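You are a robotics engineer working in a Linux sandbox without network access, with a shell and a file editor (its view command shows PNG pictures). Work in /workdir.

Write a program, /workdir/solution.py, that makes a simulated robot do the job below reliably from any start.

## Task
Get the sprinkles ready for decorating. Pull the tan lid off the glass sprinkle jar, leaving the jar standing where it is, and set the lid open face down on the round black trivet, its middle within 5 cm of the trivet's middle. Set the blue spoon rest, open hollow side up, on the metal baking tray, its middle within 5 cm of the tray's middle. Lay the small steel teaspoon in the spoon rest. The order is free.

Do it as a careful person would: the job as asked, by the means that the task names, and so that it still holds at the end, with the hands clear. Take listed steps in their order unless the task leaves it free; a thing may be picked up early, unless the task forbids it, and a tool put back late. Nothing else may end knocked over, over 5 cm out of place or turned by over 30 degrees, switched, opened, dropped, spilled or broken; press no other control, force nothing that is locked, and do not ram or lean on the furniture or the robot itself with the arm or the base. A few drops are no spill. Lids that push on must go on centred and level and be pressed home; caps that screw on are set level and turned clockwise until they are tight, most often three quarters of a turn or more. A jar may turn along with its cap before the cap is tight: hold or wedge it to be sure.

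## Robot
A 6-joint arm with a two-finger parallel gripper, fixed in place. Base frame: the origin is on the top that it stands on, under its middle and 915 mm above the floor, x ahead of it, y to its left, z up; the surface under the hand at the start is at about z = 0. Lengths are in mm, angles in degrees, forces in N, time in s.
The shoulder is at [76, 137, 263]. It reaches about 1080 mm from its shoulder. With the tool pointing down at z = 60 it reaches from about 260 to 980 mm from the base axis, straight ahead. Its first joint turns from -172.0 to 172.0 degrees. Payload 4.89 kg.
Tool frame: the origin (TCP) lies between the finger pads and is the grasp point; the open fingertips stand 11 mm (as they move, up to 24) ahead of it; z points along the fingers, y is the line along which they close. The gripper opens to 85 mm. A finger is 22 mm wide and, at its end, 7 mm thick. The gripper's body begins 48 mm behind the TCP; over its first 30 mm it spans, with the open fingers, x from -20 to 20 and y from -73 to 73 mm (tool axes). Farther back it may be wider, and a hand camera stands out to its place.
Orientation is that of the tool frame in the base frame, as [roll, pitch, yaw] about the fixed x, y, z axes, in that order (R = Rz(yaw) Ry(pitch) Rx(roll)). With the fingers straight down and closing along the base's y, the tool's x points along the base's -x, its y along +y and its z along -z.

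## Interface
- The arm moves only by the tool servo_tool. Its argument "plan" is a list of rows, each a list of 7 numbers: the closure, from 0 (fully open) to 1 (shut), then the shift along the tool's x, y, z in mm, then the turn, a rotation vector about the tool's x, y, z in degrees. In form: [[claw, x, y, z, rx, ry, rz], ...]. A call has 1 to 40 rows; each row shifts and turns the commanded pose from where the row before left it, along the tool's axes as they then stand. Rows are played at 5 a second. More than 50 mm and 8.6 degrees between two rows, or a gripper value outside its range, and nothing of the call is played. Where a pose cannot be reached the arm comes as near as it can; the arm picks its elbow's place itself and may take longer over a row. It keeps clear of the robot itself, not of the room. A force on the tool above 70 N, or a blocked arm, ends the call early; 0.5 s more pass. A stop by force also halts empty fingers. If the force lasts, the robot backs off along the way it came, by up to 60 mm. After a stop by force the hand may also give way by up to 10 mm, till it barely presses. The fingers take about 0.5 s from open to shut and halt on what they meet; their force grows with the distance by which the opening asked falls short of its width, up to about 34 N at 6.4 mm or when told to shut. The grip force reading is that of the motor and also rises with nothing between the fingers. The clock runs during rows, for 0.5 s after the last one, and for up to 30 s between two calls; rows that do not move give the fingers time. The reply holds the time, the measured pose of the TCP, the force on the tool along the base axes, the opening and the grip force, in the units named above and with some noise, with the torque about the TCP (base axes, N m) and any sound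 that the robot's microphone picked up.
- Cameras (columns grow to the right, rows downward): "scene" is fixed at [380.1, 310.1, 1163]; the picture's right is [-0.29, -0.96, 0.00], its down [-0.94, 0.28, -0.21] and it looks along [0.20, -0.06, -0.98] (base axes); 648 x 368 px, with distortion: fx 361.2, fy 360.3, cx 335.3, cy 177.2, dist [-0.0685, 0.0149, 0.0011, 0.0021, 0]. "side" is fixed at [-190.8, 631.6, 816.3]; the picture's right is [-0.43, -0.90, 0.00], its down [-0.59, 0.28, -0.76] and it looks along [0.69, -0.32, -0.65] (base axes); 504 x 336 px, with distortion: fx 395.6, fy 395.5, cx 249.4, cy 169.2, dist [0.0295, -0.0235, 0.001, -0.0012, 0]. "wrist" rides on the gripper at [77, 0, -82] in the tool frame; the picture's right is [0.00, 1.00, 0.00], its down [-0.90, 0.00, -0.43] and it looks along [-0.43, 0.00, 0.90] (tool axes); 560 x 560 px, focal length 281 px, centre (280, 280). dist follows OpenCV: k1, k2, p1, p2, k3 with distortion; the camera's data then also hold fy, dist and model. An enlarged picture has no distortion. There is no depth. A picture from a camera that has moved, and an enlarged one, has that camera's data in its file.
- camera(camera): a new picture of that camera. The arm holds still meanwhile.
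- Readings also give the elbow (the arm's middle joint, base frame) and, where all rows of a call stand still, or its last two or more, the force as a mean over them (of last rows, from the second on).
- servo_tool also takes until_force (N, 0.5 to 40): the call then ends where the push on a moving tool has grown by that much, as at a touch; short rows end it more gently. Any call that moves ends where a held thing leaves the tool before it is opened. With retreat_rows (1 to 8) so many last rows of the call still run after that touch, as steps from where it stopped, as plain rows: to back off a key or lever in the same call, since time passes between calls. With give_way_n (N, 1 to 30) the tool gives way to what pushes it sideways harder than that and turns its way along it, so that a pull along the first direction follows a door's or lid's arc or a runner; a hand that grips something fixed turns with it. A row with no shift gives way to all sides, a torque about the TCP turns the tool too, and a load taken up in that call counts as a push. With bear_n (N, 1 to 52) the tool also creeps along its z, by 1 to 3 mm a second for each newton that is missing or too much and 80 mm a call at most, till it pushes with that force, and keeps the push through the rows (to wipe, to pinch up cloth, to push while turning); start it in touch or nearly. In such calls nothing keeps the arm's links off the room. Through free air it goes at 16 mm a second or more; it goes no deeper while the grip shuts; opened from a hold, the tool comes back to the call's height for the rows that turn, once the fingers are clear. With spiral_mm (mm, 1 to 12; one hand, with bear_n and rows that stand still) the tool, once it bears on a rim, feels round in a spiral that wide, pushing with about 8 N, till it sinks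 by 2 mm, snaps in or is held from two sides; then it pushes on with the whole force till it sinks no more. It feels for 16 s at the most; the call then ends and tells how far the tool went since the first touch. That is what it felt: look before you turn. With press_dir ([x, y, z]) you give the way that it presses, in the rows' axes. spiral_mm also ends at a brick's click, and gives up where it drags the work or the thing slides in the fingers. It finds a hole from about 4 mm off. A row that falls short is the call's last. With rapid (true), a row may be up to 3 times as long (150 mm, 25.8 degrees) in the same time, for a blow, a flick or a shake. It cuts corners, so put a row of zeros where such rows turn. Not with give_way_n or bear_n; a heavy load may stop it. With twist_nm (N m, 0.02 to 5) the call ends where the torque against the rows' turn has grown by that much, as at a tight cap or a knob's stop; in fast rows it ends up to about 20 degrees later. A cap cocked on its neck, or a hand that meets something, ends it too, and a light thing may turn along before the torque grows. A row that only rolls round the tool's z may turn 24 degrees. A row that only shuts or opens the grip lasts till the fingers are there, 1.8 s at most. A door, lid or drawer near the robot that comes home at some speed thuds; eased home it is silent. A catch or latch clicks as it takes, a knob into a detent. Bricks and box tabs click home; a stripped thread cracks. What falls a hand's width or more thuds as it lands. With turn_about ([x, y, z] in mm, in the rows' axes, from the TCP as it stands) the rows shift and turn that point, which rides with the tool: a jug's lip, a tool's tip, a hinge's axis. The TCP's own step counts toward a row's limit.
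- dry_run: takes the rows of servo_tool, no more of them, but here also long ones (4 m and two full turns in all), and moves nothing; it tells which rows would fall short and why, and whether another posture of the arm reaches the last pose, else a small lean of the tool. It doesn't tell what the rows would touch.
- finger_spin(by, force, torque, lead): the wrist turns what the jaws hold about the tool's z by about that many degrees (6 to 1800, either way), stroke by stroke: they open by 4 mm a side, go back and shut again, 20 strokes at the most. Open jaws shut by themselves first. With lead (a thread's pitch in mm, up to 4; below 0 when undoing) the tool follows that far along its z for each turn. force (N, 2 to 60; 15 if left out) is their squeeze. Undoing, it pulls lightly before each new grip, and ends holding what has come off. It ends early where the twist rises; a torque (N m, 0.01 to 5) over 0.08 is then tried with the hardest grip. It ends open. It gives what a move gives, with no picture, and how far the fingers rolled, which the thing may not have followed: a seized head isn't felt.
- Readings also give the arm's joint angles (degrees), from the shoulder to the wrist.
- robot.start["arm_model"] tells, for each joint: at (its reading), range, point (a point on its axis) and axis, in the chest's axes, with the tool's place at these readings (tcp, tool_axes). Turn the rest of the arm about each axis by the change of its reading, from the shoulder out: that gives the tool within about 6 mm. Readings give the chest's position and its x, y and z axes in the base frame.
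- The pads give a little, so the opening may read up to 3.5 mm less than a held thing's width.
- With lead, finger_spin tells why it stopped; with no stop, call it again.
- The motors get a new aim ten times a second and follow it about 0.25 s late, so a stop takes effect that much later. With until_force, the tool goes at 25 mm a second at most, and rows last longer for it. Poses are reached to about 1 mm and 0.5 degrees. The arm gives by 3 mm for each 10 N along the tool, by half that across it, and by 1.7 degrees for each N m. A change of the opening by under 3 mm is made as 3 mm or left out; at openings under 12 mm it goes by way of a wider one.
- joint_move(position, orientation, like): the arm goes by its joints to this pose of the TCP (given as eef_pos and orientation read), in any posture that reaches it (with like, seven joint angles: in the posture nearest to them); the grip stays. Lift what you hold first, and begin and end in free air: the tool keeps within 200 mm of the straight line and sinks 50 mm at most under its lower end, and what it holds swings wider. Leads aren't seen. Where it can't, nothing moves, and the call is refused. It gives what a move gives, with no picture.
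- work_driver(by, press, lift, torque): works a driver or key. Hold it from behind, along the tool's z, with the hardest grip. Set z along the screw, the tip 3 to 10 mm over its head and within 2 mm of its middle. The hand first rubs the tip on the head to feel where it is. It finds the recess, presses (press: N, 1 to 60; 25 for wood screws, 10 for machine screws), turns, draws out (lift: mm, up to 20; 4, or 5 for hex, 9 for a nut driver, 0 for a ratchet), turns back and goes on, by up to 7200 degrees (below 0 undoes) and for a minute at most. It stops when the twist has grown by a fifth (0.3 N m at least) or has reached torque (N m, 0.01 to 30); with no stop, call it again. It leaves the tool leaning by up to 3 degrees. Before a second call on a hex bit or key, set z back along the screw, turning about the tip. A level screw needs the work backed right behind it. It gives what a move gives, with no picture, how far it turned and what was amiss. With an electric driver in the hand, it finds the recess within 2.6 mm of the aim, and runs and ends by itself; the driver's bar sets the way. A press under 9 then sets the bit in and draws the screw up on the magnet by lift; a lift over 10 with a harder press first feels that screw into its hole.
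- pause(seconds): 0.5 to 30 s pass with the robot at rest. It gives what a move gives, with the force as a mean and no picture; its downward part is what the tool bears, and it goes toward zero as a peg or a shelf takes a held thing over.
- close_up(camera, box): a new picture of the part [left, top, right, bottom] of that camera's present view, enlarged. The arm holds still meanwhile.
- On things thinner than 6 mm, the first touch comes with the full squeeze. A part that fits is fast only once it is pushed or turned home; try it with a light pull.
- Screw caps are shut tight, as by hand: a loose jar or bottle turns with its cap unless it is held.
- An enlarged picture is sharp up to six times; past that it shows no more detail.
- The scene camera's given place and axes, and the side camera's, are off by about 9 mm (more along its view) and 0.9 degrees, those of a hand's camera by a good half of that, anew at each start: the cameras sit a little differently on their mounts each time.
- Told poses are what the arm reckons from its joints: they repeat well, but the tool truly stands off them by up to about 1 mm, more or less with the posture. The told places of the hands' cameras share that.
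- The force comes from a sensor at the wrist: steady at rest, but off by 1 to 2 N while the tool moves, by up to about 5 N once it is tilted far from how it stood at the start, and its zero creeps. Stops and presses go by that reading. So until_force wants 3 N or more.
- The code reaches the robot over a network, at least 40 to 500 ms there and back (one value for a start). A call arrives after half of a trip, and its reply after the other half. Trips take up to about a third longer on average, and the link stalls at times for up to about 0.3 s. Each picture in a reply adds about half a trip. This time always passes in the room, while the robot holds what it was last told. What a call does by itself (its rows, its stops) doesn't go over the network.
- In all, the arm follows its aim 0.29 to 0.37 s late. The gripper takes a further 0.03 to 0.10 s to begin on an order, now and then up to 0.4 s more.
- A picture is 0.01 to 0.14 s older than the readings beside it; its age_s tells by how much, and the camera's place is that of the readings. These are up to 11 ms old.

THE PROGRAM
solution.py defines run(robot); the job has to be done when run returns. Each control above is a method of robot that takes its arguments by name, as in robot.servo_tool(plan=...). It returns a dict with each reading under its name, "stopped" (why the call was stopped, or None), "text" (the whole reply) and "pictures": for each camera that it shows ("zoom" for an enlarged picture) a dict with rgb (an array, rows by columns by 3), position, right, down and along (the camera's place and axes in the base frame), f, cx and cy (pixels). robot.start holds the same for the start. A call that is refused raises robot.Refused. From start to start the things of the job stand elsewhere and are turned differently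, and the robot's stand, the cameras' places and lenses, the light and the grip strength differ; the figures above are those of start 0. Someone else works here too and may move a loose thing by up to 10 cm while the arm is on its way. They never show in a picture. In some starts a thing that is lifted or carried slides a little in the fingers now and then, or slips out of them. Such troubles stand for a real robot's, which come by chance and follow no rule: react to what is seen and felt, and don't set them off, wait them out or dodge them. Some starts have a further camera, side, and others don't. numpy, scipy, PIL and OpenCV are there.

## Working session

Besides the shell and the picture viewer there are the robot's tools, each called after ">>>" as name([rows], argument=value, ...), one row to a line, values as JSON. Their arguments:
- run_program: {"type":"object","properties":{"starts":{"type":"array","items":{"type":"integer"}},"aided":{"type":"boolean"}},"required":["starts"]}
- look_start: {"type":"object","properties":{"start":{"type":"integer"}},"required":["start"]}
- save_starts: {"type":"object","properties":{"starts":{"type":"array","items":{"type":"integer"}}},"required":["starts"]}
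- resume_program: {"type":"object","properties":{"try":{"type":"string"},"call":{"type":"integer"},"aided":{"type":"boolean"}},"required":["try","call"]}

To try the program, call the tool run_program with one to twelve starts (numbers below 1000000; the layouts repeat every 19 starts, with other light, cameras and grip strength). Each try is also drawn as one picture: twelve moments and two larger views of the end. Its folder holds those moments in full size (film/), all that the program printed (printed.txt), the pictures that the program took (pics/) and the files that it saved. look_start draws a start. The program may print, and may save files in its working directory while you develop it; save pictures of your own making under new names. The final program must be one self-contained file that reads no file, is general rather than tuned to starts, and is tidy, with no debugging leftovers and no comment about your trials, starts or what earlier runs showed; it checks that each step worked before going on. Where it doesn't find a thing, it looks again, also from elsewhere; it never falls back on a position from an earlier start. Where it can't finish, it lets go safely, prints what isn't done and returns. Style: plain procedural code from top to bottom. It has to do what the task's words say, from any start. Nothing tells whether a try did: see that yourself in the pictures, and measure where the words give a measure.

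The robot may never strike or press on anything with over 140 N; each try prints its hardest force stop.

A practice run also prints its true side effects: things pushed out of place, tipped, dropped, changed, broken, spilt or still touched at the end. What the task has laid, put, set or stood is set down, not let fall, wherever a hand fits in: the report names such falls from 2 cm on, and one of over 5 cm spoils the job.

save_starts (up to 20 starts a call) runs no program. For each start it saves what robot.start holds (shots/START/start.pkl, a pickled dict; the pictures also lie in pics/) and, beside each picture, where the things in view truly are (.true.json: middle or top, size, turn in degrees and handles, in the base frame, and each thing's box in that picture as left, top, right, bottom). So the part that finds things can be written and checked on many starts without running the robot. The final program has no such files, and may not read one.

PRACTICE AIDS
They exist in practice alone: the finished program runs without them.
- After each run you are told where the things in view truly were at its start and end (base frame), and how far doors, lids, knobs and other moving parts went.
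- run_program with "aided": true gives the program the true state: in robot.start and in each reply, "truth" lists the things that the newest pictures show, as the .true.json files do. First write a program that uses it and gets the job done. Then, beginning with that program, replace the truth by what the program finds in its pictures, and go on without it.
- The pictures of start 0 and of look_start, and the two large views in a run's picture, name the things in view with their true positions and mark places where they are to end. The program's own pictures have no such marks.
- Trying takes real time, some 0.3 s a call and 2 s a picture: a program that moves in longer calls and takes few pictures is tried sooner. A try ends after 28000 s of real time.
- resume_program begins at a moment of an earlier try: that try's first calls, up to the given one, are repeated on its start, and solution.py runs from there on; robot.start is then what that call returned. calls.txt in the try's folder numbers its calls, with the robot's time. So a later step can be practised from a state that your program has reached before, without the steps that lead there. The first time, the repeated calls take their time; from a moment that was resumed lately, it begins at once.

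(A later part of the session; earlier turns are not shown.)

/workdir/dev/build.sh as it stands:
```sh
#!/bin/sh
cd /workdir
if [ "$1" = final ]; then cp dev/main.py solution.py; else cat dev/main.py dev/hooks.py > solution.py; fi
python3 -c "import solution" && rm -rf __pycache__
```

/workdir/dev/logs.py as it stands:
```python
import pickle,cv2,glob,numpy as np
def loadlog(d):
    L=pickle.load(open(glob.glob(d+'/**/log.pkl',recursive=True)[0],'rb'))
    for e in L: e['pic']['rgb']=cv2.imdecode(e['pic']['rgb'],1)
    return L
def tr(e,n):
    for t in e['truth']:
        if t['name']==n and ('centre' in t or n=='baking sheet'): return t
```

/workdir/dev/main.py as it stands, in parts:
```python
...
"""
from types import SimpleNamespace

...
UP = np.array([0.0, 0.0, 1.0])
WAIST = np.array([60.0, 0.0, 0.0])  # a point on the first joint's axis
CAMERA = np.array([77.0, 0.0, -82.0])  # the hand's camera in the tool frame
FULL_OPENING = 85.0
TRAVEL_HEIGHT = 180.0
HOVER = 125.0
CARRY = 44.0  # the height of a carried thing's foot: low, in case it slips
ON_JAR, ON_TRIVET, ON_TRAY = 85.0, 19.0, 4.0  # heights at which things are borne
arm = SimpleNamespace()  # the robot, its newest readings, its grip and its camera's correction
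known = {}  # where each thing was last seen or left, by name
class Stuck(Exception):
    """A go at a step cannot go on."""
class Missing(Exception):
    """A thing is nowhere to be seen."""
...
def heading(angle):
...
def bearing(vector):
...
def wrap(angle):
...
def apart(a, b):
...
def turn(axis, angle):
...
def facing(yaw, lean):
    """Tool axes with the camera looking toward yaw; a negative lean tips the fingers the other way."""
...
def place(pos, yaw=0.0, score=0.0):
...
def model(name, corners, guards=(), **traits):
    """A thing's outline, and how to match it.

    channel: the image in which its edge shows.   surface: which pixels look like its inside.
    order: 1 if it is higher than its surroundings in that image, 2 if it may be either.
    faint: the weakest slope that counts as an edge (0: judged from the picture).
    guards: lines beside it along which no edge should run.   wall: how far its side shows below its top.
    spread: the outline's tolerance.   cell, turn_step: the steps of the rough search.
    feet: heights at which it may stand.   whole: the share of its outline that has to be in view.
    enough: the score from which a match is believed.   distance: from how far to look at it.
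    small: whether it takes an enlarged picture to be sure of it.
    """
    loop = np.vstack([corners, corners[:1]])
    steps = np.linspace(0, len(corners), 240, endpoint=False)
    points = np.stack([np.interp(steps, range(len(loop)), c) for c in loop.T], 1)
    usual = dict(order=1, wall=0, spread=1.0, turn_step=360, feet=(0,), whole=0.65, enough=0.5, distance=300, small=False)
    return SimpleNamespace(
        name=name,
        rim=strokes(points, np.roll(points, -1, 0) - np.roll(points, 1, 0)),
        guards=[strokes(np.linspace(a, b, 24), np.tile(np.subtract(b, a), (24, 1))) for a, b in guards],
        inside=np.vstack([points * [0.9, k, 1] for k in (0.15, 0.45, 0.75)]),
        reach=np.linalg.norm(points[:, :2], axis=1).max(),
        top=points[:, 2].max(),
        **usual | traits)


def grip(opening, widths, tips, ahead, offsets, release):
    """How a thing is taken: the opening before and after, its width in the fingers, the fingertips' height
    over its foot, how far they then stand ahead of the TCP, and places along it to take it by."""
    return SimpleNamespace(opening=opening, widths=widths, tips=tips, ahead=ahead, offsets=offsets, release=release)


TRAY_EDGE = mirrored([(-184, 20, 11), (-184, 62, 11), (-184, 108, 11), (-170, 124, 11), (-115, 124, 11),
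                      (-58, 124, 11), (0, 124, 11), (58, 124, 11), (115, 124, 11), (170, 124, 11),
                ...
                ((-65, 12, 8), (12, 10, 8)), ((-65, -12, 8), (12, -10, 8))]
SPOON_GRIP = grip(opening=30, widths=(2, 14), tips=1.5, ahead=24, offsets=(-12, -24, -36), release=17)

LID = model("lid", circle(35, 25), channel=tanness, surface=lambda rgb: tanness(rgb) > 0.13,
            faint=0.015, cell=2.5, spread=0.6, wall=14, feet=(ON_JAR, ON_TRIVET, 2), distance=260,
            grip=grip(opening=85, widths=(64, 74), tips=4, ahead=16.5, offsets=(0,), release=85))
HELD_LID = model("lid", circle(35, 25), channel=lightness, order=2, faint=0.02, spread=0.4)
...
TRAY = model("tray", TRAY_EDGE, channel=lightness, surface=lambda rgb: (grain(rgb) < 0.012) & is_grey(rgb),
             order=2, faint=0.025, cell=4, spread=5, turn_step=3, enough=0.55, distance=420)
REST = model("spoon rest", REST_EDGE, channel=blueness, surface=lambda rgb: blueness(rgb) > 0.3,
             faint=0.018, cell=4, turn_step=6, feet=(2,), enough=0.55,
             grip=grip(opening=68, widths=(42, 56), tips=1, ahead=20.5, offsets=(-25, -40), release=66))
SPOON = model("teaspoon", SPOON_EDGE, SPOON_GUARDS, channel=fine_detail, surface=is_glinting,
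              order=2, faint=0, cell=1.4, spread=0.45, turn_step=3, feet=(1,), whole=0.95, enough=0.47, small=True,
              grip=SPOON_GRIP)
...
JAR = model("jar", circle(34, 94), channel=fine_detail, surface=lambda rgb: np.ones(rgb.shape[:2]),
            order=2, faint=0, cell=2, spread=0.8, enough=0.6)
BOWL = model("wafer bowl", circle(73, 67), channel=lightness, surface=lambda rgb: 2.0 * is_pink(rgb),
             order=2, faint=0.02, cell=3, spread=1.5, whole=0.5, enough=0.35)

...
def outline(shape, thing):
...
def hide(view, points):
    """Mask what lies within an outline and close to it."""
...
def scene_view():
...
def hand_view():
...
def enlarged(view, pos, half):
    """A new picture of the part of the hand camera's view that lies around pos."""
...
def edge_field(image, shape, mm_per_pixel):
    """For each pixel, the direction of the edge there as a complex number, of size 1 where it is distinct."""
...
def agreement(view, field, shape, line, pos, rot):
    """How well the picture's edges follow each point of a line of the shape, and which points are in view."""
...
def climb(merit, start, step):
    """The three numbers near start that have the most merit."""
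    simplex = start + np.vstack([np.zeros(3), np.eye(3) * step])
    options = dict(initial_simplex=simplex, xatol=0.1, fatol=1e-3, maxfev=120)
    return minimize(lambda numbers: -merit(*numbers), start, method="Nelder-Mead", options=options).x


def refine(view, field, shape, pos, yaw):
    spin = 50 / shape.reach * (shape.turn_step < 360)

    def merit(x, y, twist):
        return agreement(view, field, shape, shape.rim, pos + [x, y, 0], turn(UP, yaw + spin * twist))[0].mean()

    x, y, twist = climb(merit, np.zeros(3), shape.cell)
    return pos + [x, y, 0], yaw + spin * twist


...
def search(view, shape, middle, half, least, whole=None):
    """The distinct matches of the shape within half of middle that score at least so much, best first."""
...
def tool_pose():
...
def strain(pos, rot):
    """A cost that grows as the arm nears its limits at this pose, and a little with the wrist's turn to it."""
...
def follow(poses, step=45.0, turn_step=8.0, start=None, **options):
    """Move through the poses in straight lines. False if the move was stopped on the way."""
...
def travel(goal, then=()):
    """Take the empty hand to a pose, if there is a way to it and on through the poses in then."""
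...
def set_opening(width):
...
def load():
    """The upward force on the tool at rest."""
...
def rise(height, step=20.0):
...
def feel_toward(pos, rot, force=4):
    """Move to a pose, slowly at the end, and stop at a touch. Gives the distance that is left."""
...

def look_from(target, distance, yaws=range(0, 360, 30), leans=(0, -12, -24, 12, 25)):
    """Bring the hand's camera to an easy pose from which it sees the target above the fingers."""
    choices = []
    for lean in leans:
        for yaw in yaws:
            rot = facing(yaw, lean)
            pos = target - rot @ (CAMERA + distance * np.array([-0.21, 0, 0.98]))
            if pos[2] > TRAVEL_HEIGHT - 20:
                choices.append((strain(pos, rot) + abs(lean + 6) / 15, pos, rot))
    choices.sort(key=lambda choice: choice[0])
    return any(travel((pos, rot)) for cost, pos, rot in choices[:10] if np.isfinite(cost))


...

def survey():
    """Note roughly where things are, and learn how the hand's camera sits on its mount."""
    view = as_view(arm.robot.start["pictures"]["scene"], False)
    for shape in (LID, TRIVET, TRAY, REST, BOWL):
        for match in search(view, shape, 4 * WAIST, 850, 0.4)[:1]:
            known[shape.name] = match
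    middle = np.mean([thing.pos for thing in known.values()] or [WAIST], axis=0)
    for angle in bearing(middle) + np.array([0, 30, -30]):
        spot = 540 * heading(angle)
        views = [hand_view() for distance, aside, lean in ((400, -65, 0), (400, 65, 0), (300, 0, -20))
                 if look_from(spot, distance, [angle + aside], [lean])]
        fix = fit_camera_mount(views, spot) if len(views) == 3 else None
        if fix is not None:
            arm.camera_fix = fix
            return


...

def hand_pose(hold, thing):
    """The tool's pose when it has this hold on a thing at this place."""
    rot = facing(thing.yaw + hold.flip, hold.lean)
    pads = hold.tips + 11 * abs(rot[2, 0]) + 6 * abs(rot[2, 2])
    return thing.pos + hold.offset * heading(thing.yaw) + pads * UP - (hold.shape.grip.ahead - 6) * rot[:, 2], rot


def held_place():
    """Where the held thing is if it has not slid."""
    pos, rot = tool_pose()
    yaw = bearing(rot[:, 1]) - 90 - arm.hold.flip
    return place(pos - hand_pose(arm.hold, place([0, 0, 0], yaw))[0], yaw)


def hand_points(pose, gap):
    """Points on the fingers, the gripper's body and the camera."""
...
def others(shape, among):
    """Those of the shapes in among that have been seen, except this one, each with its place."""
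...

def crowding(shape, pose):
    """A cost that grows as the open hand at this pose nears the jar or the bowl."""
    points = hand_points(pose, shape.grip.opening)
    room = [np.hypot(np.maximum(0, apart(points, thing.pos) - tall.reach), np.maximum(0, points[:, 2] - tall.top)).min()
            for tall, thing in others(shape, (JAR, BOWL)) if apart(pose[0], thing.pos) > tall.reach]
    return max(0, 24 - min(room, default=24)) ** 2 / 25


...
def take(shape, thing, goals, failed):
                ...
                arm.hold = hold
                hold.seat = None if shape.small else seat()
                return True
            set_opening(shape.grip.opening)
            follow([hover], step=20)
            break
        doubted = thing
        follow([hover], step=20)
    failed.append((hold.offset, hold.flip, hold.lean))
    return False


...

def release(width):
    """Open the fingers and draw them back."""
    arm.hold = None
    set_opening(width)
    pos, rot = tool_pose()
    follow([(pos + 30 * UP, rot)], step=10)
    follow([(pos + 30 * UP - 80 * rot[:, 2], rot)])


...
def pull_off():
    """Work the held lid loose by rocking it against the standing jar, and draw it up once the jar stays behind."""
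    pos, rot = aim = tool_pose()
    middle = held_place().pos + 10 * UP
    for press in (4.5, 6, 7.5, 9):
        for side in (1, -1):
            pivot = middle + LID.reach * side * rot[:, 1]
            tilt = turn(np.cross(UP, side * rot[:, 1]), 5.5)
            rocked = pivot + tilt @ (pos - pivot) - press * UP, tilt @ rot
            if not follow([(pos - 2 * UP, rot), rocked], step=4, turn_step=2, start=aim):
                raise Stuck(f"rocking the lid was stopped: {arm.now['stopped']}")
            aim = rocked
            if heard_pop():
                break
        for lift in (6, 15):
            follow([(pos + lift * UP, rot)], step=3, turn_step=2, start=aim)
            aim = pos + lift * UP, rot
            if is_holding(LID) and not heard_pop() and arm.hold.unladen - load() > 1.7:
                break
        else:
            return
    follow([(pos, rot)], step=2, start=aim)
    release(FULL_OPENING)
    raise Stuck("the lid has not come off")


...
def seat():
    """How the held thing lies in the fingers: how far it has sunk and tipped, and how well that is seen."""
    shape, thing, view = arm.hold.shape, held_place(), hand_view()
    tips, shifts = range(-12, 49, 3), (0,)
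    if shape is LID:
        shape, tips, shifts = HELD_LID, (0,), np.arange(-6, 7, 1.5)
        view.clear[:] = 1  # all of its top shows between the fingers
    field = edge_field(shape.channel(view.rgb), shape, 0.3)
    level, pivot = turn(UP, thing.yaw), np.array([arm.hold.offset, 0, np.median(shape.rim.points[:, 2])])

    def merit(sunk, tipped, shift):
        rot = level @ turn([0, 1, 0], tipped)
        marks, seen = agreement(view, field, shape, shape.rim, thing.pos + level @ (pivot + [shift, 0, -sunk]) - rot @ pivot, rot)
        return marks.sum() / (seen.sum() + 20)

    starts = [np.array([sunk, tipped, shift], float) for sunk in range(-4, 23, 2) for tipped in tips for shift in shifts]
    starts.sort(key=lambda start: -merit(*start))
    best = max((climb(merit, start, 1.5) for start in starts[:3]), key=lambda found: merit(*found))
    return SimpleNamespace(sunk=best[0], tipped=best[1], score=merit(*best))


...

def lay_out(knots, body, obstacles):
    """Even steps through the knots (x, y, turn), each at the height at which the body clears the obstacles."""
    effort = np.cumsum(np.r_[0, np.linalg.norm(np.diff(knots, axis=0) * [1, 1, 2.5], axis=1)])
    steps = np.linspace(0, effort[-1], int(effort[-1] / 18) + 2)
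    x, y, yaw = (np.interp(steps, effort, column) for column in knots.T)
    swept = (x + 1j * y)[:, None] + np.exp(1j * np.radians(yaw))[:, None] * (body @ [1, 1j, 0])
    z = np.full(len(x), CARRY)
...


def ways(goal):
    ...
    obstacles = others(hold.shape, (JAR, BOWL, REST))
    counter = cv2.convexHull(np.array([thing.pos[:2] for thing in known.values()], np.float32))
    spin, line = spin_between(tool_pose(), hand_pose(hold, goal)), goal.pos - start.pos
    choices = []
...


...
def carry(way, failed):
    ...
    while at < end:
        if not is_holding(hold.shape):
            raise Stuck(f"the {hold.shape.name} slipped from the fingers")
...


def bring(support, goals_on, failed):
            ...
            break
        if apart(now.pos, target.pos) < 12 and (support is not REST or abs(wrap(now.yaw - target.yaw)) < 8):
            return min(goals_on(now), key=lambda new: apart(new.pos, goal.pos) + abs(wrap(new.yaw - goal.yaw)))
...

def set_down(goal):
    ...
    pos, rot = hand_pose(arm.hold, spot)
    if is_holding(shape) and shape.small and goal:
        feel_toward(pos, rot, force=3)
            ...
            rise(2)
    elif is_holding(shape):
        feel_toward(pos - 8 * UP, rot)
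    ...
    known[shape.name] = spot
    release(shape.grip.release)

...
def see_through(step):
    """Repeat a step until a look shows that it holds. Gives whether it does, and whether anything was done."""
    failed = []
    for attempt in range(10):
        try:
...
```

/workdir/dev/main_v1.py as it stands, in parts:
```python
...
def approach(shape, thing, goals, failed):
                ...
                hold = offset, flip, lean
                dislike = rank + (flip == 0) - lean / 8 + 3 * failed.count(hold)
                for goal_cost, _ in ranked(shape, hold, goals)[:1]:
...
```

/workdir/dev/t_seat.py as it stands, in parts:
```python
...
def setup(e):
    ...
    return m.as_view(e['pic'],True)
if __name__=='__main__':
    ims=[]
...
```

View /tmp/a.png

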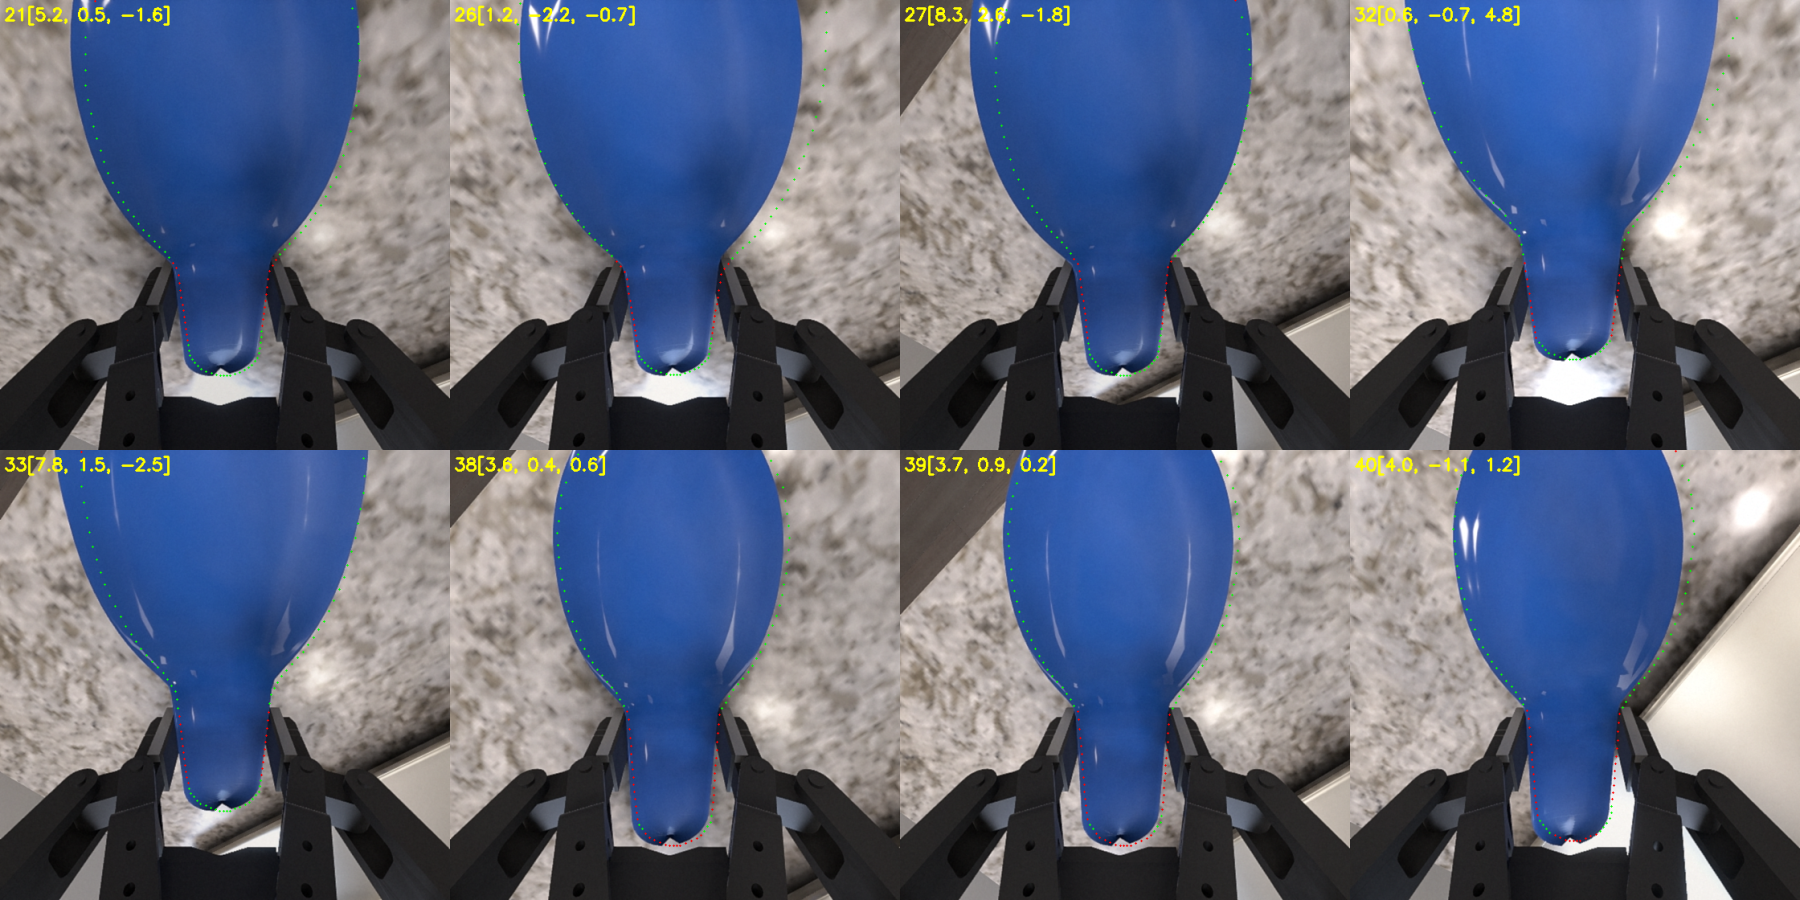

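```bash
cd /workdir && cat > dev/t_seat3.py <<'E'
from t_seat import *
from main import *
import time
def climb(merit, start, step):
    simplex = start + np.vstack([np.zeros(len(start)), np.eye(len(start)) * step])
    options = dict(initial_simplex=simplex, xatol=0.1, fatol=1e-3, maxfev=14 * len(start) ** 2)
    return minimize(lambda numbers: -merit(*numbers), start, method="Nelder-Mead", options=options).x
def fit(view):
    shape, thing = arm.hold.shape, held_place()
    tips, shifts = range(-12, 49, 3), (0,)
    if shape is LID:
        shape, tips, shifts = HELD_LID, (0,), np.arange(-6, 7, 1.5)
        view.clear[:] = 1
    field = edge_field(shape.channel(view.rgb), shape, 0.3)
    level, pivot = turn(UP, thing.yaw), np.array([arm.hold.offset, 0, np.median(shape.rim.points[:, 2])])
    def merit(sunk, tipped, shift, aside, skew):
        rot = level @ turn([0, tipped, skew], 1)
        marks, seen = agreement(view, field, shape, shape.rim, thing.pos + level @ (pivot + [shift, aside, -sunk]) - rot @ pivot, rot)
        return marks.sum() / (seen.sum() + 20)
    starts = [np.array([sunk, tipped, shift, 0, 0], float) for sunk in range(-4, 23, 2) for tipped in tips for shift in shifts]
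    starts.sort(key=lambda start: -merit(*start))
    best = max((climb(merit, start, 2) for start in starts[:4]), key=lambda found: merit(*found))
    return best,merit(*best)
if __name__=='__main__':
  name=sys.argv[1]
  for d in sys.argv[2:]:
    out=[]; lt=-99
    for e in loadlog('runs/'+d):
        if e.get('hold') and e['hold'][0]==name and e['cam']=='wrist':
            v=setup(e); t0=time.time(); best,s=fit(v); t=tr(e,name); hp=held_place()
            if e['now']['time_s']-lt>16: out.append('\n   ')
            lt=e['now']['time_s']
            out.append('%.1f/%.0f/%.2f'%(best[0],best[1],s)+(' (%.0f/%d)'%(hp.pos[2]+t['size'][2]/2-t['centre'][2],t['tilt']) if t else ''))
    print(d,'%.1fs'%(time.time()-t0),' '.join(out))
E
python3 dev/t_seat3.py "spoon rest" $(cd runs; ls -d 026_* 031_*); python3 dev/t_seat3.py "lid" $(cd runs; ls -d 026_* 031_*)
```

```text
026_start0 0.1s 
    4.1/1/0.75 (3/1) 3.7/2/0.74 (3/1) 3.8/1/0.78 (3/0) 3.7/1/0.76 (3/0) 3.8/1/0.79 (3/0) 5.7/3/0.60 (3/1) 3.4/1/0.77 (3/0)
026_start4 0.1s 
    6.9/0/0.73 (2/0) 6.9/1/0.72 (1/0) 6.7/1/0.76 (2/1) 7.0/-0/0.74 (2/0) 7.0/1/0.76 (2/1) 6.5/1/0.76 (2/0) 6.7/0/0.76 (1/1)
026_start7 0.1s 
    2.1/-1/0.78 (2/1) -0.3/0/0.78 (1/1) 2.2/-1/0.79 (1/1) 1.6/-2/0.78 (1/1) 2.8/-3/0.71 (1/1) 1.0/-1/0.76 (1/2) 0.3/-0/0.77 (1/1)
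031_start10 0.1s 
    2.5/1/0.78 (2/0) 3.0/1/0.78 (2/0) 2.8/0/0.79 (2/0) 2.8/1/0.78 (2/0) 2.5/1/0.78 (2/0) 2.7/0/0.77 (2/0)
031_start11 0.1s 
    3.3/0/0.78 (2/0) 
    4.0/0/0.78 (2/0) 3.8/0/0.78 (3/0) 
    4.4/-0/0.77 (2/0) 4.6/-0/0.77 (2/0) 
    3.8/0/0.78 (2/0) 3.7/1/0.78 (2/0) 3.8/1/0.79 (2/0) 3.2/1/0.80 (3/1) 2.9/2/0.79 (2/1)
031_start12 0.1s 
    2.6/0/0.78 (2/0) 2.1/1/0.78 (2/1) 2.3/0/0.78 (1/1) 2.6/0/0.78 (2/0) 2.2/1/0.78 (1/1) 2.2/0/0.78 (2/1)
031_start13 0.1s 
    3.2/0/0.78 (3/0) 2.9/0/0.78 (2/0) 3.3/0/0.77 (3/0) 2.8/0/0.78 (3/0) 2.9/1/0.78 (2/0)
031_start14 0.1s 
    2.6/-0/0.74 (2/1) 2.4/0/0.72 (2/1) 3.0/0/0.78 (2/1) 1.7/5/0.78 (4/4) 1.5/4/0.78 (3/4) 1.4/5/0.77 (3/4)
031_start15 0.1s 
    0.8/1/0.78 (2/0) 2.3/1/0.78 (2/1) 
    3.4/0/0.77 (2/0) 3.0/0/0.77 (2/1) 3.3/0/0.76 (2/0) 2.6/1/0.77 (2/0) 3.1/1/0.77 (2/0) 3.3/0/0.77 (2/0) 3.0/1/0.77 (2/1)
031_start16 0.1s 
    2.4/0/0.78 (2/1) 2.5/0/0.78 (2/1) 
    3.0/0/0.76 (2/16) 3.1/1/0.77 (1/16) 3.2/1/0.77 (2/17) 2.7/3/0.78 (3/17) 3.3/10/0.77 (6/23) 
    1.2/0/0.77 (1/0) 
    0.3/1/0.78 (1/0) -1.1/1/0.78 (1/0) -0.1/1/0.78 (1/0)
031_start17 0.1s 
    1.2/0/0.77 (2/0) 1.2/0/0.77 (1/0) 1.7/0/0.77 (2/0) 1.3/-0/0.75 (1/0) 1.5/0/0.76 (2/0) 1.7/0/0.77 (2/0)
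031_start18 0.1s 
    0.7/0/0.74 (2/1) 0.5/0/0.75 (1/1) 1.7/1/0.76 (2/1) 0.7/1/0.76 (1/0)
031_start9 0.1s 
    3.2/1/0.77 (2/0) 
    3.6/1/0.77 (2/1) 3.4/1/0.77 (2/1) 3.0/1/0.77 (2/2) 3.3/1/0.76 (2/1) 4.1/3/0.76 (3/4) 3.6/4/0.76 (3/4)
026_start0 0.1s 
    6.1/2/0.69 (1/0) 
    6.7/8/0.74 (1/0) 
    4.3/2/0.69 (-0/1) 5.2/3/0.69 (0/1) 
    6.2/2/0.81 (2/0) 5.6/0/0.76 (2/1) 6.2/0/0.71 (2/1) 5.0/-0/0.73 (2/0) 5.7/0/0.69 (2/0) 6.3/1/0.78 (1/1) 7.0/3/0.83 (2/0)
026_start4 0.1s 
    8.3/-1/0.82 (1/0) 8.5/-1/0.83 (1/0) 9.0/-1/0.74 (1/0) 
    10.8/3/0.66 (2/0) 9.2/-1/0.69 (2/0) 
    10.7/1/0.78 (2/0) 10.2/-1/0.79 (3/1) 11.7/7/0.68 (2/1) 11.4/3/0.78 (2/1) 
    10.3/3/0.75 (2/0) 10.3/1/0.74 (2/0) 10.6/1/0.70 (2/0) 10.3/1/0.72 (2/0)
026_start7 0.1s 
    2.3/0/0.50 (1/0) 1.6/0/0.55 (-0/1) 1.5/0/0.60 (0/1) 1.7/1/0.66 (-0/1) 1.8/1/0.58 (-0/1) 1.0/0/0.62 (-0/1) 0.9/0/0.68 (-1/1) 0.7/1/0.61 (-0/1)
031_start10 0.1s 
    8.3/10/0.64 (1/0) 6.0/3/0.63 (0/1) 5.3/3/0.65 (1/1) 4.9/2/0.66 (1/1) 5.8/5/0.59 (1/1) 4.8/2/0.54 (1/1) 4.8/1/0.64 (1/1) 5.6/6/0.79 (1/1) 5.6/5/0.82 (1/1)
031_start11 0.1s 
    7.8/8/0.70 (1/0) 7.7/12/0.73 (-0/0) 6.3/5/0.62 (-0/1) 5.4/2/0.62 (-0/0) 4.4/2/0.68 (0/0) 11.2/1/0.53 (6/0) 11.8/4/0.70 (6/0) 11.7/5/0.86 (6/1)
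031_start12 0.1s 
    4.6/2/0.69 (1/0) 4.4/2/0.68 (1/1) 4.4/2/0.60 (0/0) 5.0/2/0.57 (1/1) 5.1/10/0.67 (0/0) 4.3/1/0.57 (1/1) 3.9/1/0.56 (1/1)
031_start13 0.1s 
    7.6/3/0.60 (1/0) 8.4/4/0.60 (1/0) 8.0/4/0.60 (2/0) 5.1/3/0.62 (1/0) 4.2/1/0.55 (2/0) 4.3/1/0.59 (2/0) 5.7/6/0.74 (1/0) 4.9/6/0.84 (2/0)
031_start14 0.1s 
    4.1/0/0.64 (1/0) 7.0/2/0.66 (3/0) 7.6/2/0.58 (3/0) 7.6/3/0.72 (3/0) 7.5/3/0.67 (2/0) 7.3/2/0.71 (3/0) 12.3/3/0.80 (7/0)
031_start15 0.1s 
    4.2/-1/0.59 (1/0) 3.7/-4/0.62 (1/1) 5.3/5/0.66 (0/1) 4.7/2/0.65 (1/1) 5.5/6/0.66 (0/1) 5.3/-0/0.56 (1/1) 6.2/12/0.70 (1/2)
031_start16 0.1s 
    2.9/0/0.63 (0/0) 3.9/7/0.67 (-1/1) 4.2/8/0.67 (-1/1) 2.0/1/0.66 (-1/1) 3.7/7/0.56 (-1/1) 1.4/-1/0.59 (-1/0) 3.3/8/0.83 (-1/1)
031_start17 0.1s 
    3.4/2/0.72 (1/0) 3.5/4/0.72 (0/1) 5.0/6/0.73 (-1/0) 4.7/7/0.69 (-1/1) 4.8/9/0.76 (-0/1) 4.3/6/0.75 (-0/1) 3.9/2/0.59 (-0/1) 4.6/5/0.72 (-1/0) 5.3/9/0.81 (0/1)
031_start18 0.1s 
    6.2/7/0.67 (1/0) 
    4.7/7/0.68 (-1/1) 4.2/4/0.71 (-1/1) 3.3/2/0.69 (-1/1) 2.8/2/0.62 (-0/1) 2.5/-0/0.60 (-0/0) 2.4/1/0.70 (-0/1) 2.8/4/0.85 (-1/1) 2.3/2/0.84 (-0/1)
031_start9 0.1s 
    7.6/2/0.69 (2/0) 7.3/2/0.61 (1/1) 7.0/2/0.73 (2/1) 6.5/2/0.64 (1/1) 6.5/2/0.60 (1/1) 7.6/3/0.63 (1/1) 6.8/2/0.77 (1/1) 7.0/3/0.82 (1/1)
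```

```bash
cd /workdir && cp dev/main.py dev/main_v2.py && python3 - <<'E'
s=open('dev/main.py').read()
def rep(a,b):
    global s
    assert s.count(a)==1,(s.count(a),a)
    s=s.replace(a,b)
def between(a,b,new):
    global s
    i=s.index(a); j=s.index(b,i)
    s=s[:i]+new+s[j:]
between('def grip(opening','TRAY_EDGE','''def grip(tips, offsets, steepest):
    """How a thing is taken: the fingertips' height over its foot, the places along it to take it by,
    the best first, and how far the hand may lean."""
    return SimpleNamespace(tips=tips, offsets=offsets, leans=range(0, -steepest - 1, -10))


''')
rep("grip(opening=30, widths=(2, 14), tips=1.5, ahead=24, offsets=(-12, -24, -36), release=17)","grip(tips=1.5, offsets=(-12, -24, 0, 10, 46), steepest=40)")
rep("grip(opening=85, widths=(64, 74), tips=4, ahead=16.5, offsets=(0,), release=85)","grip(tips=4, offsets=(0,), steepest=30)")
rep("grip(opening=68, widths=(42, 56), tips=1, ahead=20.5, offsets=(-25, -40), release=66)","grip(tips=1, offsets=(-25, -40), steepest=30)")
rep("order=2, faint=0, cell=2, spread=0.8, enough=0.6)","order=2, faint=0, cell=2, spread=0.8, enough=0.6, radii=(35, 35))")
rep("whole=0.5, enough=0.35)","whole=0.5, enough=0.35, radii=(52, 76))")
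rep("    small: whether it takes an enlarged picture to be sure of it.\n","    small: whether it takes an enlarged picture to be sure of it.   radii: of a vessel's foot and top.\n")
between('def climb(','def refine','''def climb(merit, start, step):
    """The numbers near start that have the most merit."""
    count = len(start)
    simplex = start + np.vstack([np.zeros(count), np.eye(count) * step])
    options = dict(initial_simplex=simplex, xatol=0.1, fatol=1e-3, maxfev=14 * count ** 2)
    return minimize(lambda numbers: -merit(*numbers), start, method="Nelder-Mead", options=options).x


''')
between('def look_from','def survey','''def look_from(target, distance, yaws=ALL_ROUND, leans=(0, -12, 12, -24, 25)):
    """Bring the hand's camera to an easy pose from which it sees the target above the fingers."""
    choices = []
    for rank, lean in enumerate(leans):
        for yaw in yaws:
            rot = facing(yaw, lean)
            pos = target - rot @ (CAMERA + distance * np.array([-0.21, 0, 0.98]))
            if pos[2] > TRAVEL_HEIGHT - 20:
                choices.append((strain(pos, rot) + 0.4 * rank, pos, rot))
    choices.sort(key=lambda choice: choice[0])
    return any(travel((pos, rot)) for cost, pos, rot in choices[:10] if np.isfinite(cost))


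def is_at(shape, thing, other, reach):
    """Whether two places of a thing agree to within so many mm, and for a long thing to within 8 degrees."""
    return np.linalg.norm(thing.pos - other.pos) < reach and (shape.round or abs(wrap(thing.yaw - other.yaw)) < 8)


def confirmed(view, shape, match):
    """A small thing's place in an enlarged picture. Where it was seen before, it may be partly hidden."""
    last = known.get(shape.name)
    for sure in search(enlarged(view, match.pos, 100), shape, match.pos, 25, 0.35)[:1]:
        if sure.score >= shape.enough or last and is_at(shape, sure, last, 6):
            return sure
    return None


def inspect(shape, pos, half, whole=None):
    """Look for a thing near pos from where the hand is. Note it if it is there, and its tall neighbours."""
    view = hand_view()
    if arm.hold:
        hide(view, outline(arm.hold.shape, held_place()))
    for match in search(view, shape, pos, half, 0.25 if shape.small else shape.enough, whole)[:4]:
        thing = confirmed(view, shape, match) if shape.small else match
        if thing:
            known[shape.name] = thing
            if thing.pos[2] == ON_JAR:
                known[JAR.name] = place(thing.pos * [1, 1, 0])
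            for tall in (JAR, BOWL) if shape is SPOON else (BOWL,) if shape is LID else ():
                middle, reach = (known[tall.name].pos, 110) if tall.name in known else (thing.pos, 350)
                for neighbour in search(view, tall, middle, reach, tall.enough)[:1]:
                    known[tall.name] = neighbour
            return thing
    return None


def guesses(shape):
    """Places to look at, the likeliest first, each with how to look at it."""
    last = known.get(shape.name)
    if last:
        yield last.pos, {}
        yaw = bearing(-tool_pose()[1][:, 0])
        for aside in (180, 90, -90, 0):
            yield last.pos, dict(yaws=yaw + aside + np.array([0, -30, 30]), leans=(12, 25, 0, -12))
    anchor = (last or known.get(JAR.name) or place([600, 0, 0])).pos
    spots = [radius * heading(angle) for radius, step in ((330, 36), (580, 21), (830, 15)) for angle in range(-108, 109, step)]
    tried = []
    for count, spot in enumerate([anchor * [1, 1, 0]] + sorted(spots, key=lambda spot: apart(spot, anchor))):
        if not shape.small and count % 2 == 0:
            for match in search(scene_view(), shape, 4 * WAIST, 850, 0.3)[:3]:
                if all(apart(match.pos, pos) > 60 for pos in tried):
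                    tried.append(match.pos)
                    yield match.pos, {}
        yield spot, {}


def locate(shape):
    for pos, how in guesses(shape):
        if look_from(pos, shape.distance, **how):
            thing = inspect(shape, pos, 260)
            if thing:
                return thing
    raise Missing(f"the {shape.name} was not found")


''')
rep("FULL_OPENING = 85.0\n","FULL_OPENING = 85.0\nALL_ROUND = range(0, 360, 30)\n")
rep("        top=points[:, 2].max(),\n","        top=points[:, 2].max(),\n        round=\"turn_step\" not in traits,\n")
rep("spin = 50 / shape.reach * (shape.turn_step < 360)","spin = 0 if shape.round else 50 / shape.reach")
between('def hand_pose(','def held_place','''def a_hold(shape, offset, flip, lean, tips):
    """A way to hold a thing: so far along it, with the camera toward its front (flip 180) or its back (0)."""
    rim = shape.rim.points
    width = 2 * rim[np.abs(rim[:, 0] - offset) < 11, 1].max()
    return SimpleNamespace(
        shape=shape, offset=offset, flip=flip, lean=lean, tips=tips, width=width,
        opening=min(FULL_OPENING, width + 17),
        ahead=np.interp(width, (7, 28, 48, 70), (24, 23, 20.5, 16.5)))  # the fingertips' reach past the TCP


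def hand_pose(hold, thing):
    """The tool's pose when it has this hold on a thing at this place."""
    rot = facing(thing.yaw + hold.flip, hold.lean)
    pads = hold.tips + 11 * abs(rot[2, 0]) + 6 * abs(rot[2, 2])
    return thing.pos + hold.offset * heading(thing.yaw) + pads * UP - (hold.ahead - 6) * rot[:, 2], rot


''')
between('def crowding(','def release','''def crowding(hold, pose):
    """A cost that grows as the open hand at this pose nears the jar or the bowl, unless it is right over them."""
    points, room = hand_points(pose, hold.opening), 24
    for tall, thing in others(hold.shape, (JAR, BOWL)):
        if apart(pose[0], thing.pos) > 25:
            beside = apart(points, thing.pos) - np.interp(points[:, 2], (0, tall.top), tall.radii)
            room = min(room, np.maximum(beside, points[:, 2] - tall.top).min())
    return (24 - room) ** 2 / 25


def ranked(hold, places):
    """The places at which the thing can be held so, the easiest first; a place's score counts against it."""
    poses = [hand_pose(hold, thing) for thing in places]
    costs = [strain(*pose) + crowding(hold, pose) + thing.score for pose, thing in zip(poses, places)]
    return [(costs[i], places[i]) for i in np.argsort(costs) if np.isfinite(costs[i])]


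def approach(shape, thing, goals, failed):
    """Choose a hold that suits both the thing and one of its goals, and hover over it. Gives the hold and the turn."""
    starts = [place(thing.pos, yaw) for yaw in (range(0, 360, 15) if shape.round else [thing.yaw])]
    tips = JAR.top + 2 - ON_JAR if thing.pos[2] == ON_JAR else shape.grip.tips
    choices = []
    for rank, offset in enumerate(shape.grip.offsets):
        for flip in (180,) if shape.round else (180, 0):
            for lean in shape.grip.leans:
                hold = a_hold(shape, offset, flip, lean, tips)
                dislike = rank + (flip == 0) - lean / 8 + 3 * failed.count(hold)
                for goal_cost, _ in ranked(hold, goals)[:1]:
                    choices += [(dislike + goal_cost + cost, hold, start) for cost, start in ranked(hold, starts)[:3]]
    for _, hold, start in sorted(choices, key=lambda choice: choice[0])[:12]:
        pos, rot = hand_pose(hold, start)
        if travel((pos - HOVER * rot[:, 2], rot), then=[(pos, rot), (pos + CARRY * UP, rot)]):
            set_opening(hold.opening)
            return hold, start.yaw
    raise Stuck(f"the {shape.name} is out of reach")


def take(shape, thing, goals, failed):
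    """Close the fingers on a thing, following it if it is moved meanwhile. Gives whether it is held."""
    doubted = None
    for _ in range(4):
        hold, yaw = approach(shape, thing, goals, failed)
        hover, before = tool_pose(), thing
        thing = inspect(shape, thing.pos, 130)
        if not thing:
            blame(hold, failed, 0.3)
            return False
        if not is_at(shape, thing, before, 12):
            continue
        pos, rot = hand_pose(hold, place(thing.pos, yaw if shape.round else thing.yaw))
        follow([(pos - (HOVER - 20) * rot[:, 2], rot)])
        if feel_toward(pos, rot) > 6:
            follow([hover], step=20)
            break
        if arm.now["stopped"]:
            rise(1.5)
        if doubted and is_at(shape, thing, doubted, 5) or search(hand_view(), shape, thing.pos, 7, 0.3, whole=0.4):
            hold.unladen = load()
            set_opening(0)
            if is_holding(hold):
                arm.hold = hold
                hold.seat = None if shape.small else seat()
                return True
            set_opening(hold.opening)
            follow([hover], step=20)
            break
        doubted = thing
        follow([hover], step=20)
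    blame(hold, failed)
    return False


def blame(hold, failed, share=1.0):
    """Count a mishap against this hold, so that another is preferred next time."""
    failed[hold.offset, hold.flip, hold.lean] += share


def is_holding(hold):
    return max(1.5, hold.width - 6) < arm.now["gripper_width"] < hold.width + 7


''')
rep("3 * failed.count(hold)","3 * failed[offset, flip, lean]")
rep("from types import","from collections import Counter\nfrom types import")
rep("    failed = []\n","    failed = Counter()\n")
rep("                failed.append((hold.offset, hold.flip, hold.lean))\n","                blame(hold, failed)\n")
rep('''def release(width):
    """Open the fingers and draw them back."""
    arm.hold = None
    set_opening(width)
''','''def release():
    """Open the fingers and draw them back."""
    set_opening(min(FULL_OPENING, arm.hold.width + 12))
    arm.hold = None
''')
rep("release(FULL_OPENING)","release()")
rep("release(shape.grip.release)","release()")
rep("is_holding(LID)","is_holding(arm.hold)")
rep("is_holding(hold.shape)","is_holding(hold)")
rep("if is_holding(shape) and","if is_holding(arm.hold) and")
rep("elif is_holding(shape):","elif is_holding(arm.hold):")
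between("    def merit(sunk, tipped, shift):","    return SimpleNamespace(sunk",'''    def merit(sunk, tipped, shift, aside, skew):
        rot = level @ turn([0, tipped, skew], 0 if shape.round else 1)
        pos = thing.pos + level @ (pivot + [shift, aside, -sunk]) - rot @ pivot
        marks, seen = agreement(view, field, shape, shape.rim, pos, rot)
        return marks.sum() / (seen.sum() + 20)

    starts = [np.array([sunk, tipped, shift, 0.0, 0.0]) for sunk in range(-4, 23, 2) for tipped in tips for shift in shifts]
    starts.sort(key=lambda start: -merit(*start))
    best = max((climb(merit, start, 2) for start in starts[:4]), key=lambda found: merit(*found))
''')
rep("sunk=best[0], tipped=best[1], score","sunk=best[0], tipped=0 if shape.round else best[1], score")
between("def lay_out(","    counter = cv2",'''def clearing(x, y, yaw, body, obstacles):
    """The heights at which the body clears the obstacles at these places, and where its points then are."""
    swept = (x + 1j * y)[:, None] + np.exp(1j * np.radians(yaw))[:, None] * (body @ [1, 1j, 0])
    z = np.full(len(x), CARRY)
    for other, thing in obstacles:
        near = np.abs(swept - thing.pos @ [1, 1j, 0]) < other.reach + 16
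        z = np.maximum(z, np.max(near * (max(other.top, 34) + 18 - body[:, 2]), axis=1))
    return z, swept


def drawn_clear(thing, body, obstacles):
    """The nearest place to which a thing beside an obstacle can be drawn as it is lifted."""
    spots = np.array([thing.pos + shift * heading(angle) for shift in range(0, 61, 6) for angle in range(0, 360, 20)])
    z, _ = clearing(spots[:, 0], spots[:, 1], np.full(len(spots), thing.yaw), body, obstacles)
    return place(spots[np.argmax(z < CARRY + 10)], thing.yaw) if thing.pos[2] < CARRY / 2 else thing


def lay_out(knots, body, obstacles):
    """Even steps through the knots (x, y, turn), each at the height at which the body clears the obstacles."""
    effort = np.cumsum(np.r_[0, np.linalg.norm(np.diff(knots, axis=0) * [1, 1, 2.5], axis=1)])
    steps = np.linspace(0, effort[-1], int(effort[-1] / 18) + 2)
    x, y, yaw = (np.interp(steps, effort, column) for column in knots.T)
    z, swept = clearing(x, y, yaw, body, obstacles)
    return np.stack([x, y, maximum_filter1d(z, 3)], 1), yaw, swept


def ways(goal):
    """Ways to carry the held thing over a goal, the best first: short, over the counter and low where they can be."""
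    hold = arm.hold
    hand = hand_points(hand_pose(hold, place([0, 0, 0])), hold.width)
    body = np.vstack([hold.shape.rim.points[::8] * [1, 1, 0], hand[hand[:, 2] < JAR.top + 18 - CARRY]])
    obstacles = others(hold.shape, (JAR, BOWL, REST))
    start = drawn_clear(held_place(), body, obstacles)
''')
rep("if apart(now.pos, target.pos) < 12 and (support is not REST or abs(wrap(now.yaw - target.yaw)) < 8):","if apart(now.pos, target.pos) < 12 and (support is TRAY or is_at(support, now, target, 12)):")
open('dev/main.py','w').write(s)
E
dev/build.sh; grep -n "camera\|servo\|pause" runs/031_start10/calls.txt | awk '$2>219 && $2<236' | head -20;  awk '$2>206 && $2<222' runs/031_start9/calls.txt | head -20
```

```text
138:138 219.3 s camera
143:143 227.9 s servo_tool
144:144 228.2 s camera
145:145 229.0 s camera
147:147 233.9 s servo_tool
148:148 234.3 s camera
143 206.4 s servo_tool
144 206.7 s dry_run
145 207.7 s servo_tool
146 207.9 s camera
147 209.2 s close_up
148 210.1 s close_up
149 211.2 s dry_run
150 215.0 s servo_tool
151 215.2 s camera
152 215.8 s camera
153 217.1 s dry_run
154 220.5 s servo_tool
155 220.7 s camera
```

>>> run_program(starts=[9,10,11], aided=true)

```text
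start 9: the program ran to its end; ended at 361 s after 240 calls; force stops 0; side effects: none; picture: runs/032_start9/film.png
truly, at the start (base frame, mm): sprinkle jar middle [931.0, -94.0, 47.0], turned 103.0 degrees; lid middle [931.0, -94.0, 97.0], turned 103.0 degrees; trivet top [335.0, 139.0, 19.0], turned -52.0 degrees; spoon rest middle [293.0, -262.0, 14.0], turned -128.0 degrees; baking sheet top [742.0, -309.0, 4.0], turned -129.0 degrees; teaspoon middle [940.0, 49.0, 7.0], turned 135.0 degrees
truly, at the end (base frame, mm): sprinkle jar middle [932.0, -88.0, 47.0], turned 102.0 degrees; lid middle [334.0, 139.0, 32.0], turned 118.0 degrees; trivet top [335.0, 139.0, 19.0], turned -52.0 degrees; spoon rest middle [741.0, -303.0, 18.0], turned -130.0 degrees; baking sheet top [742.0, -309.0, 4.0], turned -129.0 degrees; teaspoon middle [733.0, -311.0, 22.0], turned -130.0 degrees; baking tray middle [742.0, -309.0, 9.0], turned -129.0 degrees; wafer bowl middle [785.0, 64.0, 34.0], turned 135.0 degrees
truly, parts that move: first island drawer slides from 0 (shut) to 420 (open) mm: 0 at the start, 0 to 0 on the way, 0 at the end
a move was stopped: stopped in row 4: the held thing left the tool; the commanded pose is now the measured one
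Done.

start 10: the program ran to its end; ended at 350 s after 211 calls; force stops 0; side effects: none; picture: runs/032_start10/film.png
truly, at the start (base frame, mm): sprinkle jar middle [935.0, -112.0, 47.0], turned -8.0 degrees; lid middle [935.0, -112.0, 97.0], turned -8.0 degrees; trivet top [249.0, 124.0, 19.0], turned -80.0 degrees; spoon rest middle [400.0, -355.0, 14.0], turned -118.0 degrees; baking sheet top [640.0, -180.0, 4.0], turned 137.0 degrees; teaspoon middle [843.0, 185.0, 7.0], turned 124.0 degrees; baking tray middle [640.0, -180.0, 9.0], turned 137.0 degrees; trivet middle [249.0, 124.0, 10.0], turned -80.0 degrees; plain pretzel middle [489.0, 281.0, 39.0], turned 150.0 degrees; plain pretzel middle [505.0, 275.0, 31.0], turned 137.0 degrees; plain pretzel middle [498.0, 281.0, 35.0], turned 23.0 degrees
truly, at the end (base frame, mm): sprinkle jar middle [928.0, -113.0, 47.0], turned -8.0 degrees; lid middle [247.0, 123.0, 32.0], turned -94.0 degrees; trivet top [249.0, 124.0, 19.0], turned -80.0 degrees; spoon rest middle [639.0, -173.0, 18.0], turned 136.0 degrees; baking sheet top [640.0, -180.0, 4.0], turned 137.0 degrees; teaspoon middle [632.0, -164.0, 22.0], turned 137.0 degrees; baking tray middle [640.0, -180.0, 9.0], turned 137.0 degrees; wafer bowl middle [750.0, 99.0, 34.0], turned 135.0 degrees
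the lid has not come off
Done.

start 11: the program ran to its end; ended at 248 s after 183 calls; force stops 0; side effects: none; picture: runs/032_start11/film.png
truly, at the start (base frame, mm): sprinkle jar middle [933.0, -127.0, 47.0], turned -30.0 degrees; lid middle [933.0, -127.0, 97.0], turned -30.0 degrees; trivet top [292.0, -111.0, 18.0], turned -112.0 degrees; spoon rest middle [413.0, -457.0, 14.0], turned -173.0 degrees; baking sheet top [640.0, -251.0, 4.0], turned 137.0 degrees; teaspoon middle [868.0, 88.0, 7.0], turned 130.0 degrees; trivet middle [292.0, -111.0, 9.0], turned -112.0 degrees
truly, at the end (base frame, mm): sprinkle jar middle [935.0, -127.0, 47.0], turned -30.0 degrees; lid middle [320.0, -122.0, 31.0], turned -120.0 degrees; trivet top [292.0, -111.0, 18.0], turned -112.0 degrees; spoon rest middle [637.0, -244.0, 18.0], turned 137.0 degrees; baking sheet top [640.0, -251.0, 4.0], turned 137.0 degrees; teaspoon middle [631.0, -236.0, 22.0], turned 137.0 degrees; baking tray middle [640.0, -251.0, 9.0], turned 137.0 degrees; wafer bowl middle [750.0, 28.0, 34.0], turned 135.0 degrees; trivet middle [292.0, -111.0, 9.0], turned -112.0 degrees
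truly, parts that move: second island drawer slides from 0 (shut) to 420 (open) mm: 0 at the start, 0 to 0 on the way, 0 at the end
a move was stopped: stopped in row 5: the held thing left the tool; the commanded pose is now the measured one
a move was stopped: stopped in row 4: the held thing left the tool; the commanded pose is now the measured one
Done.
```

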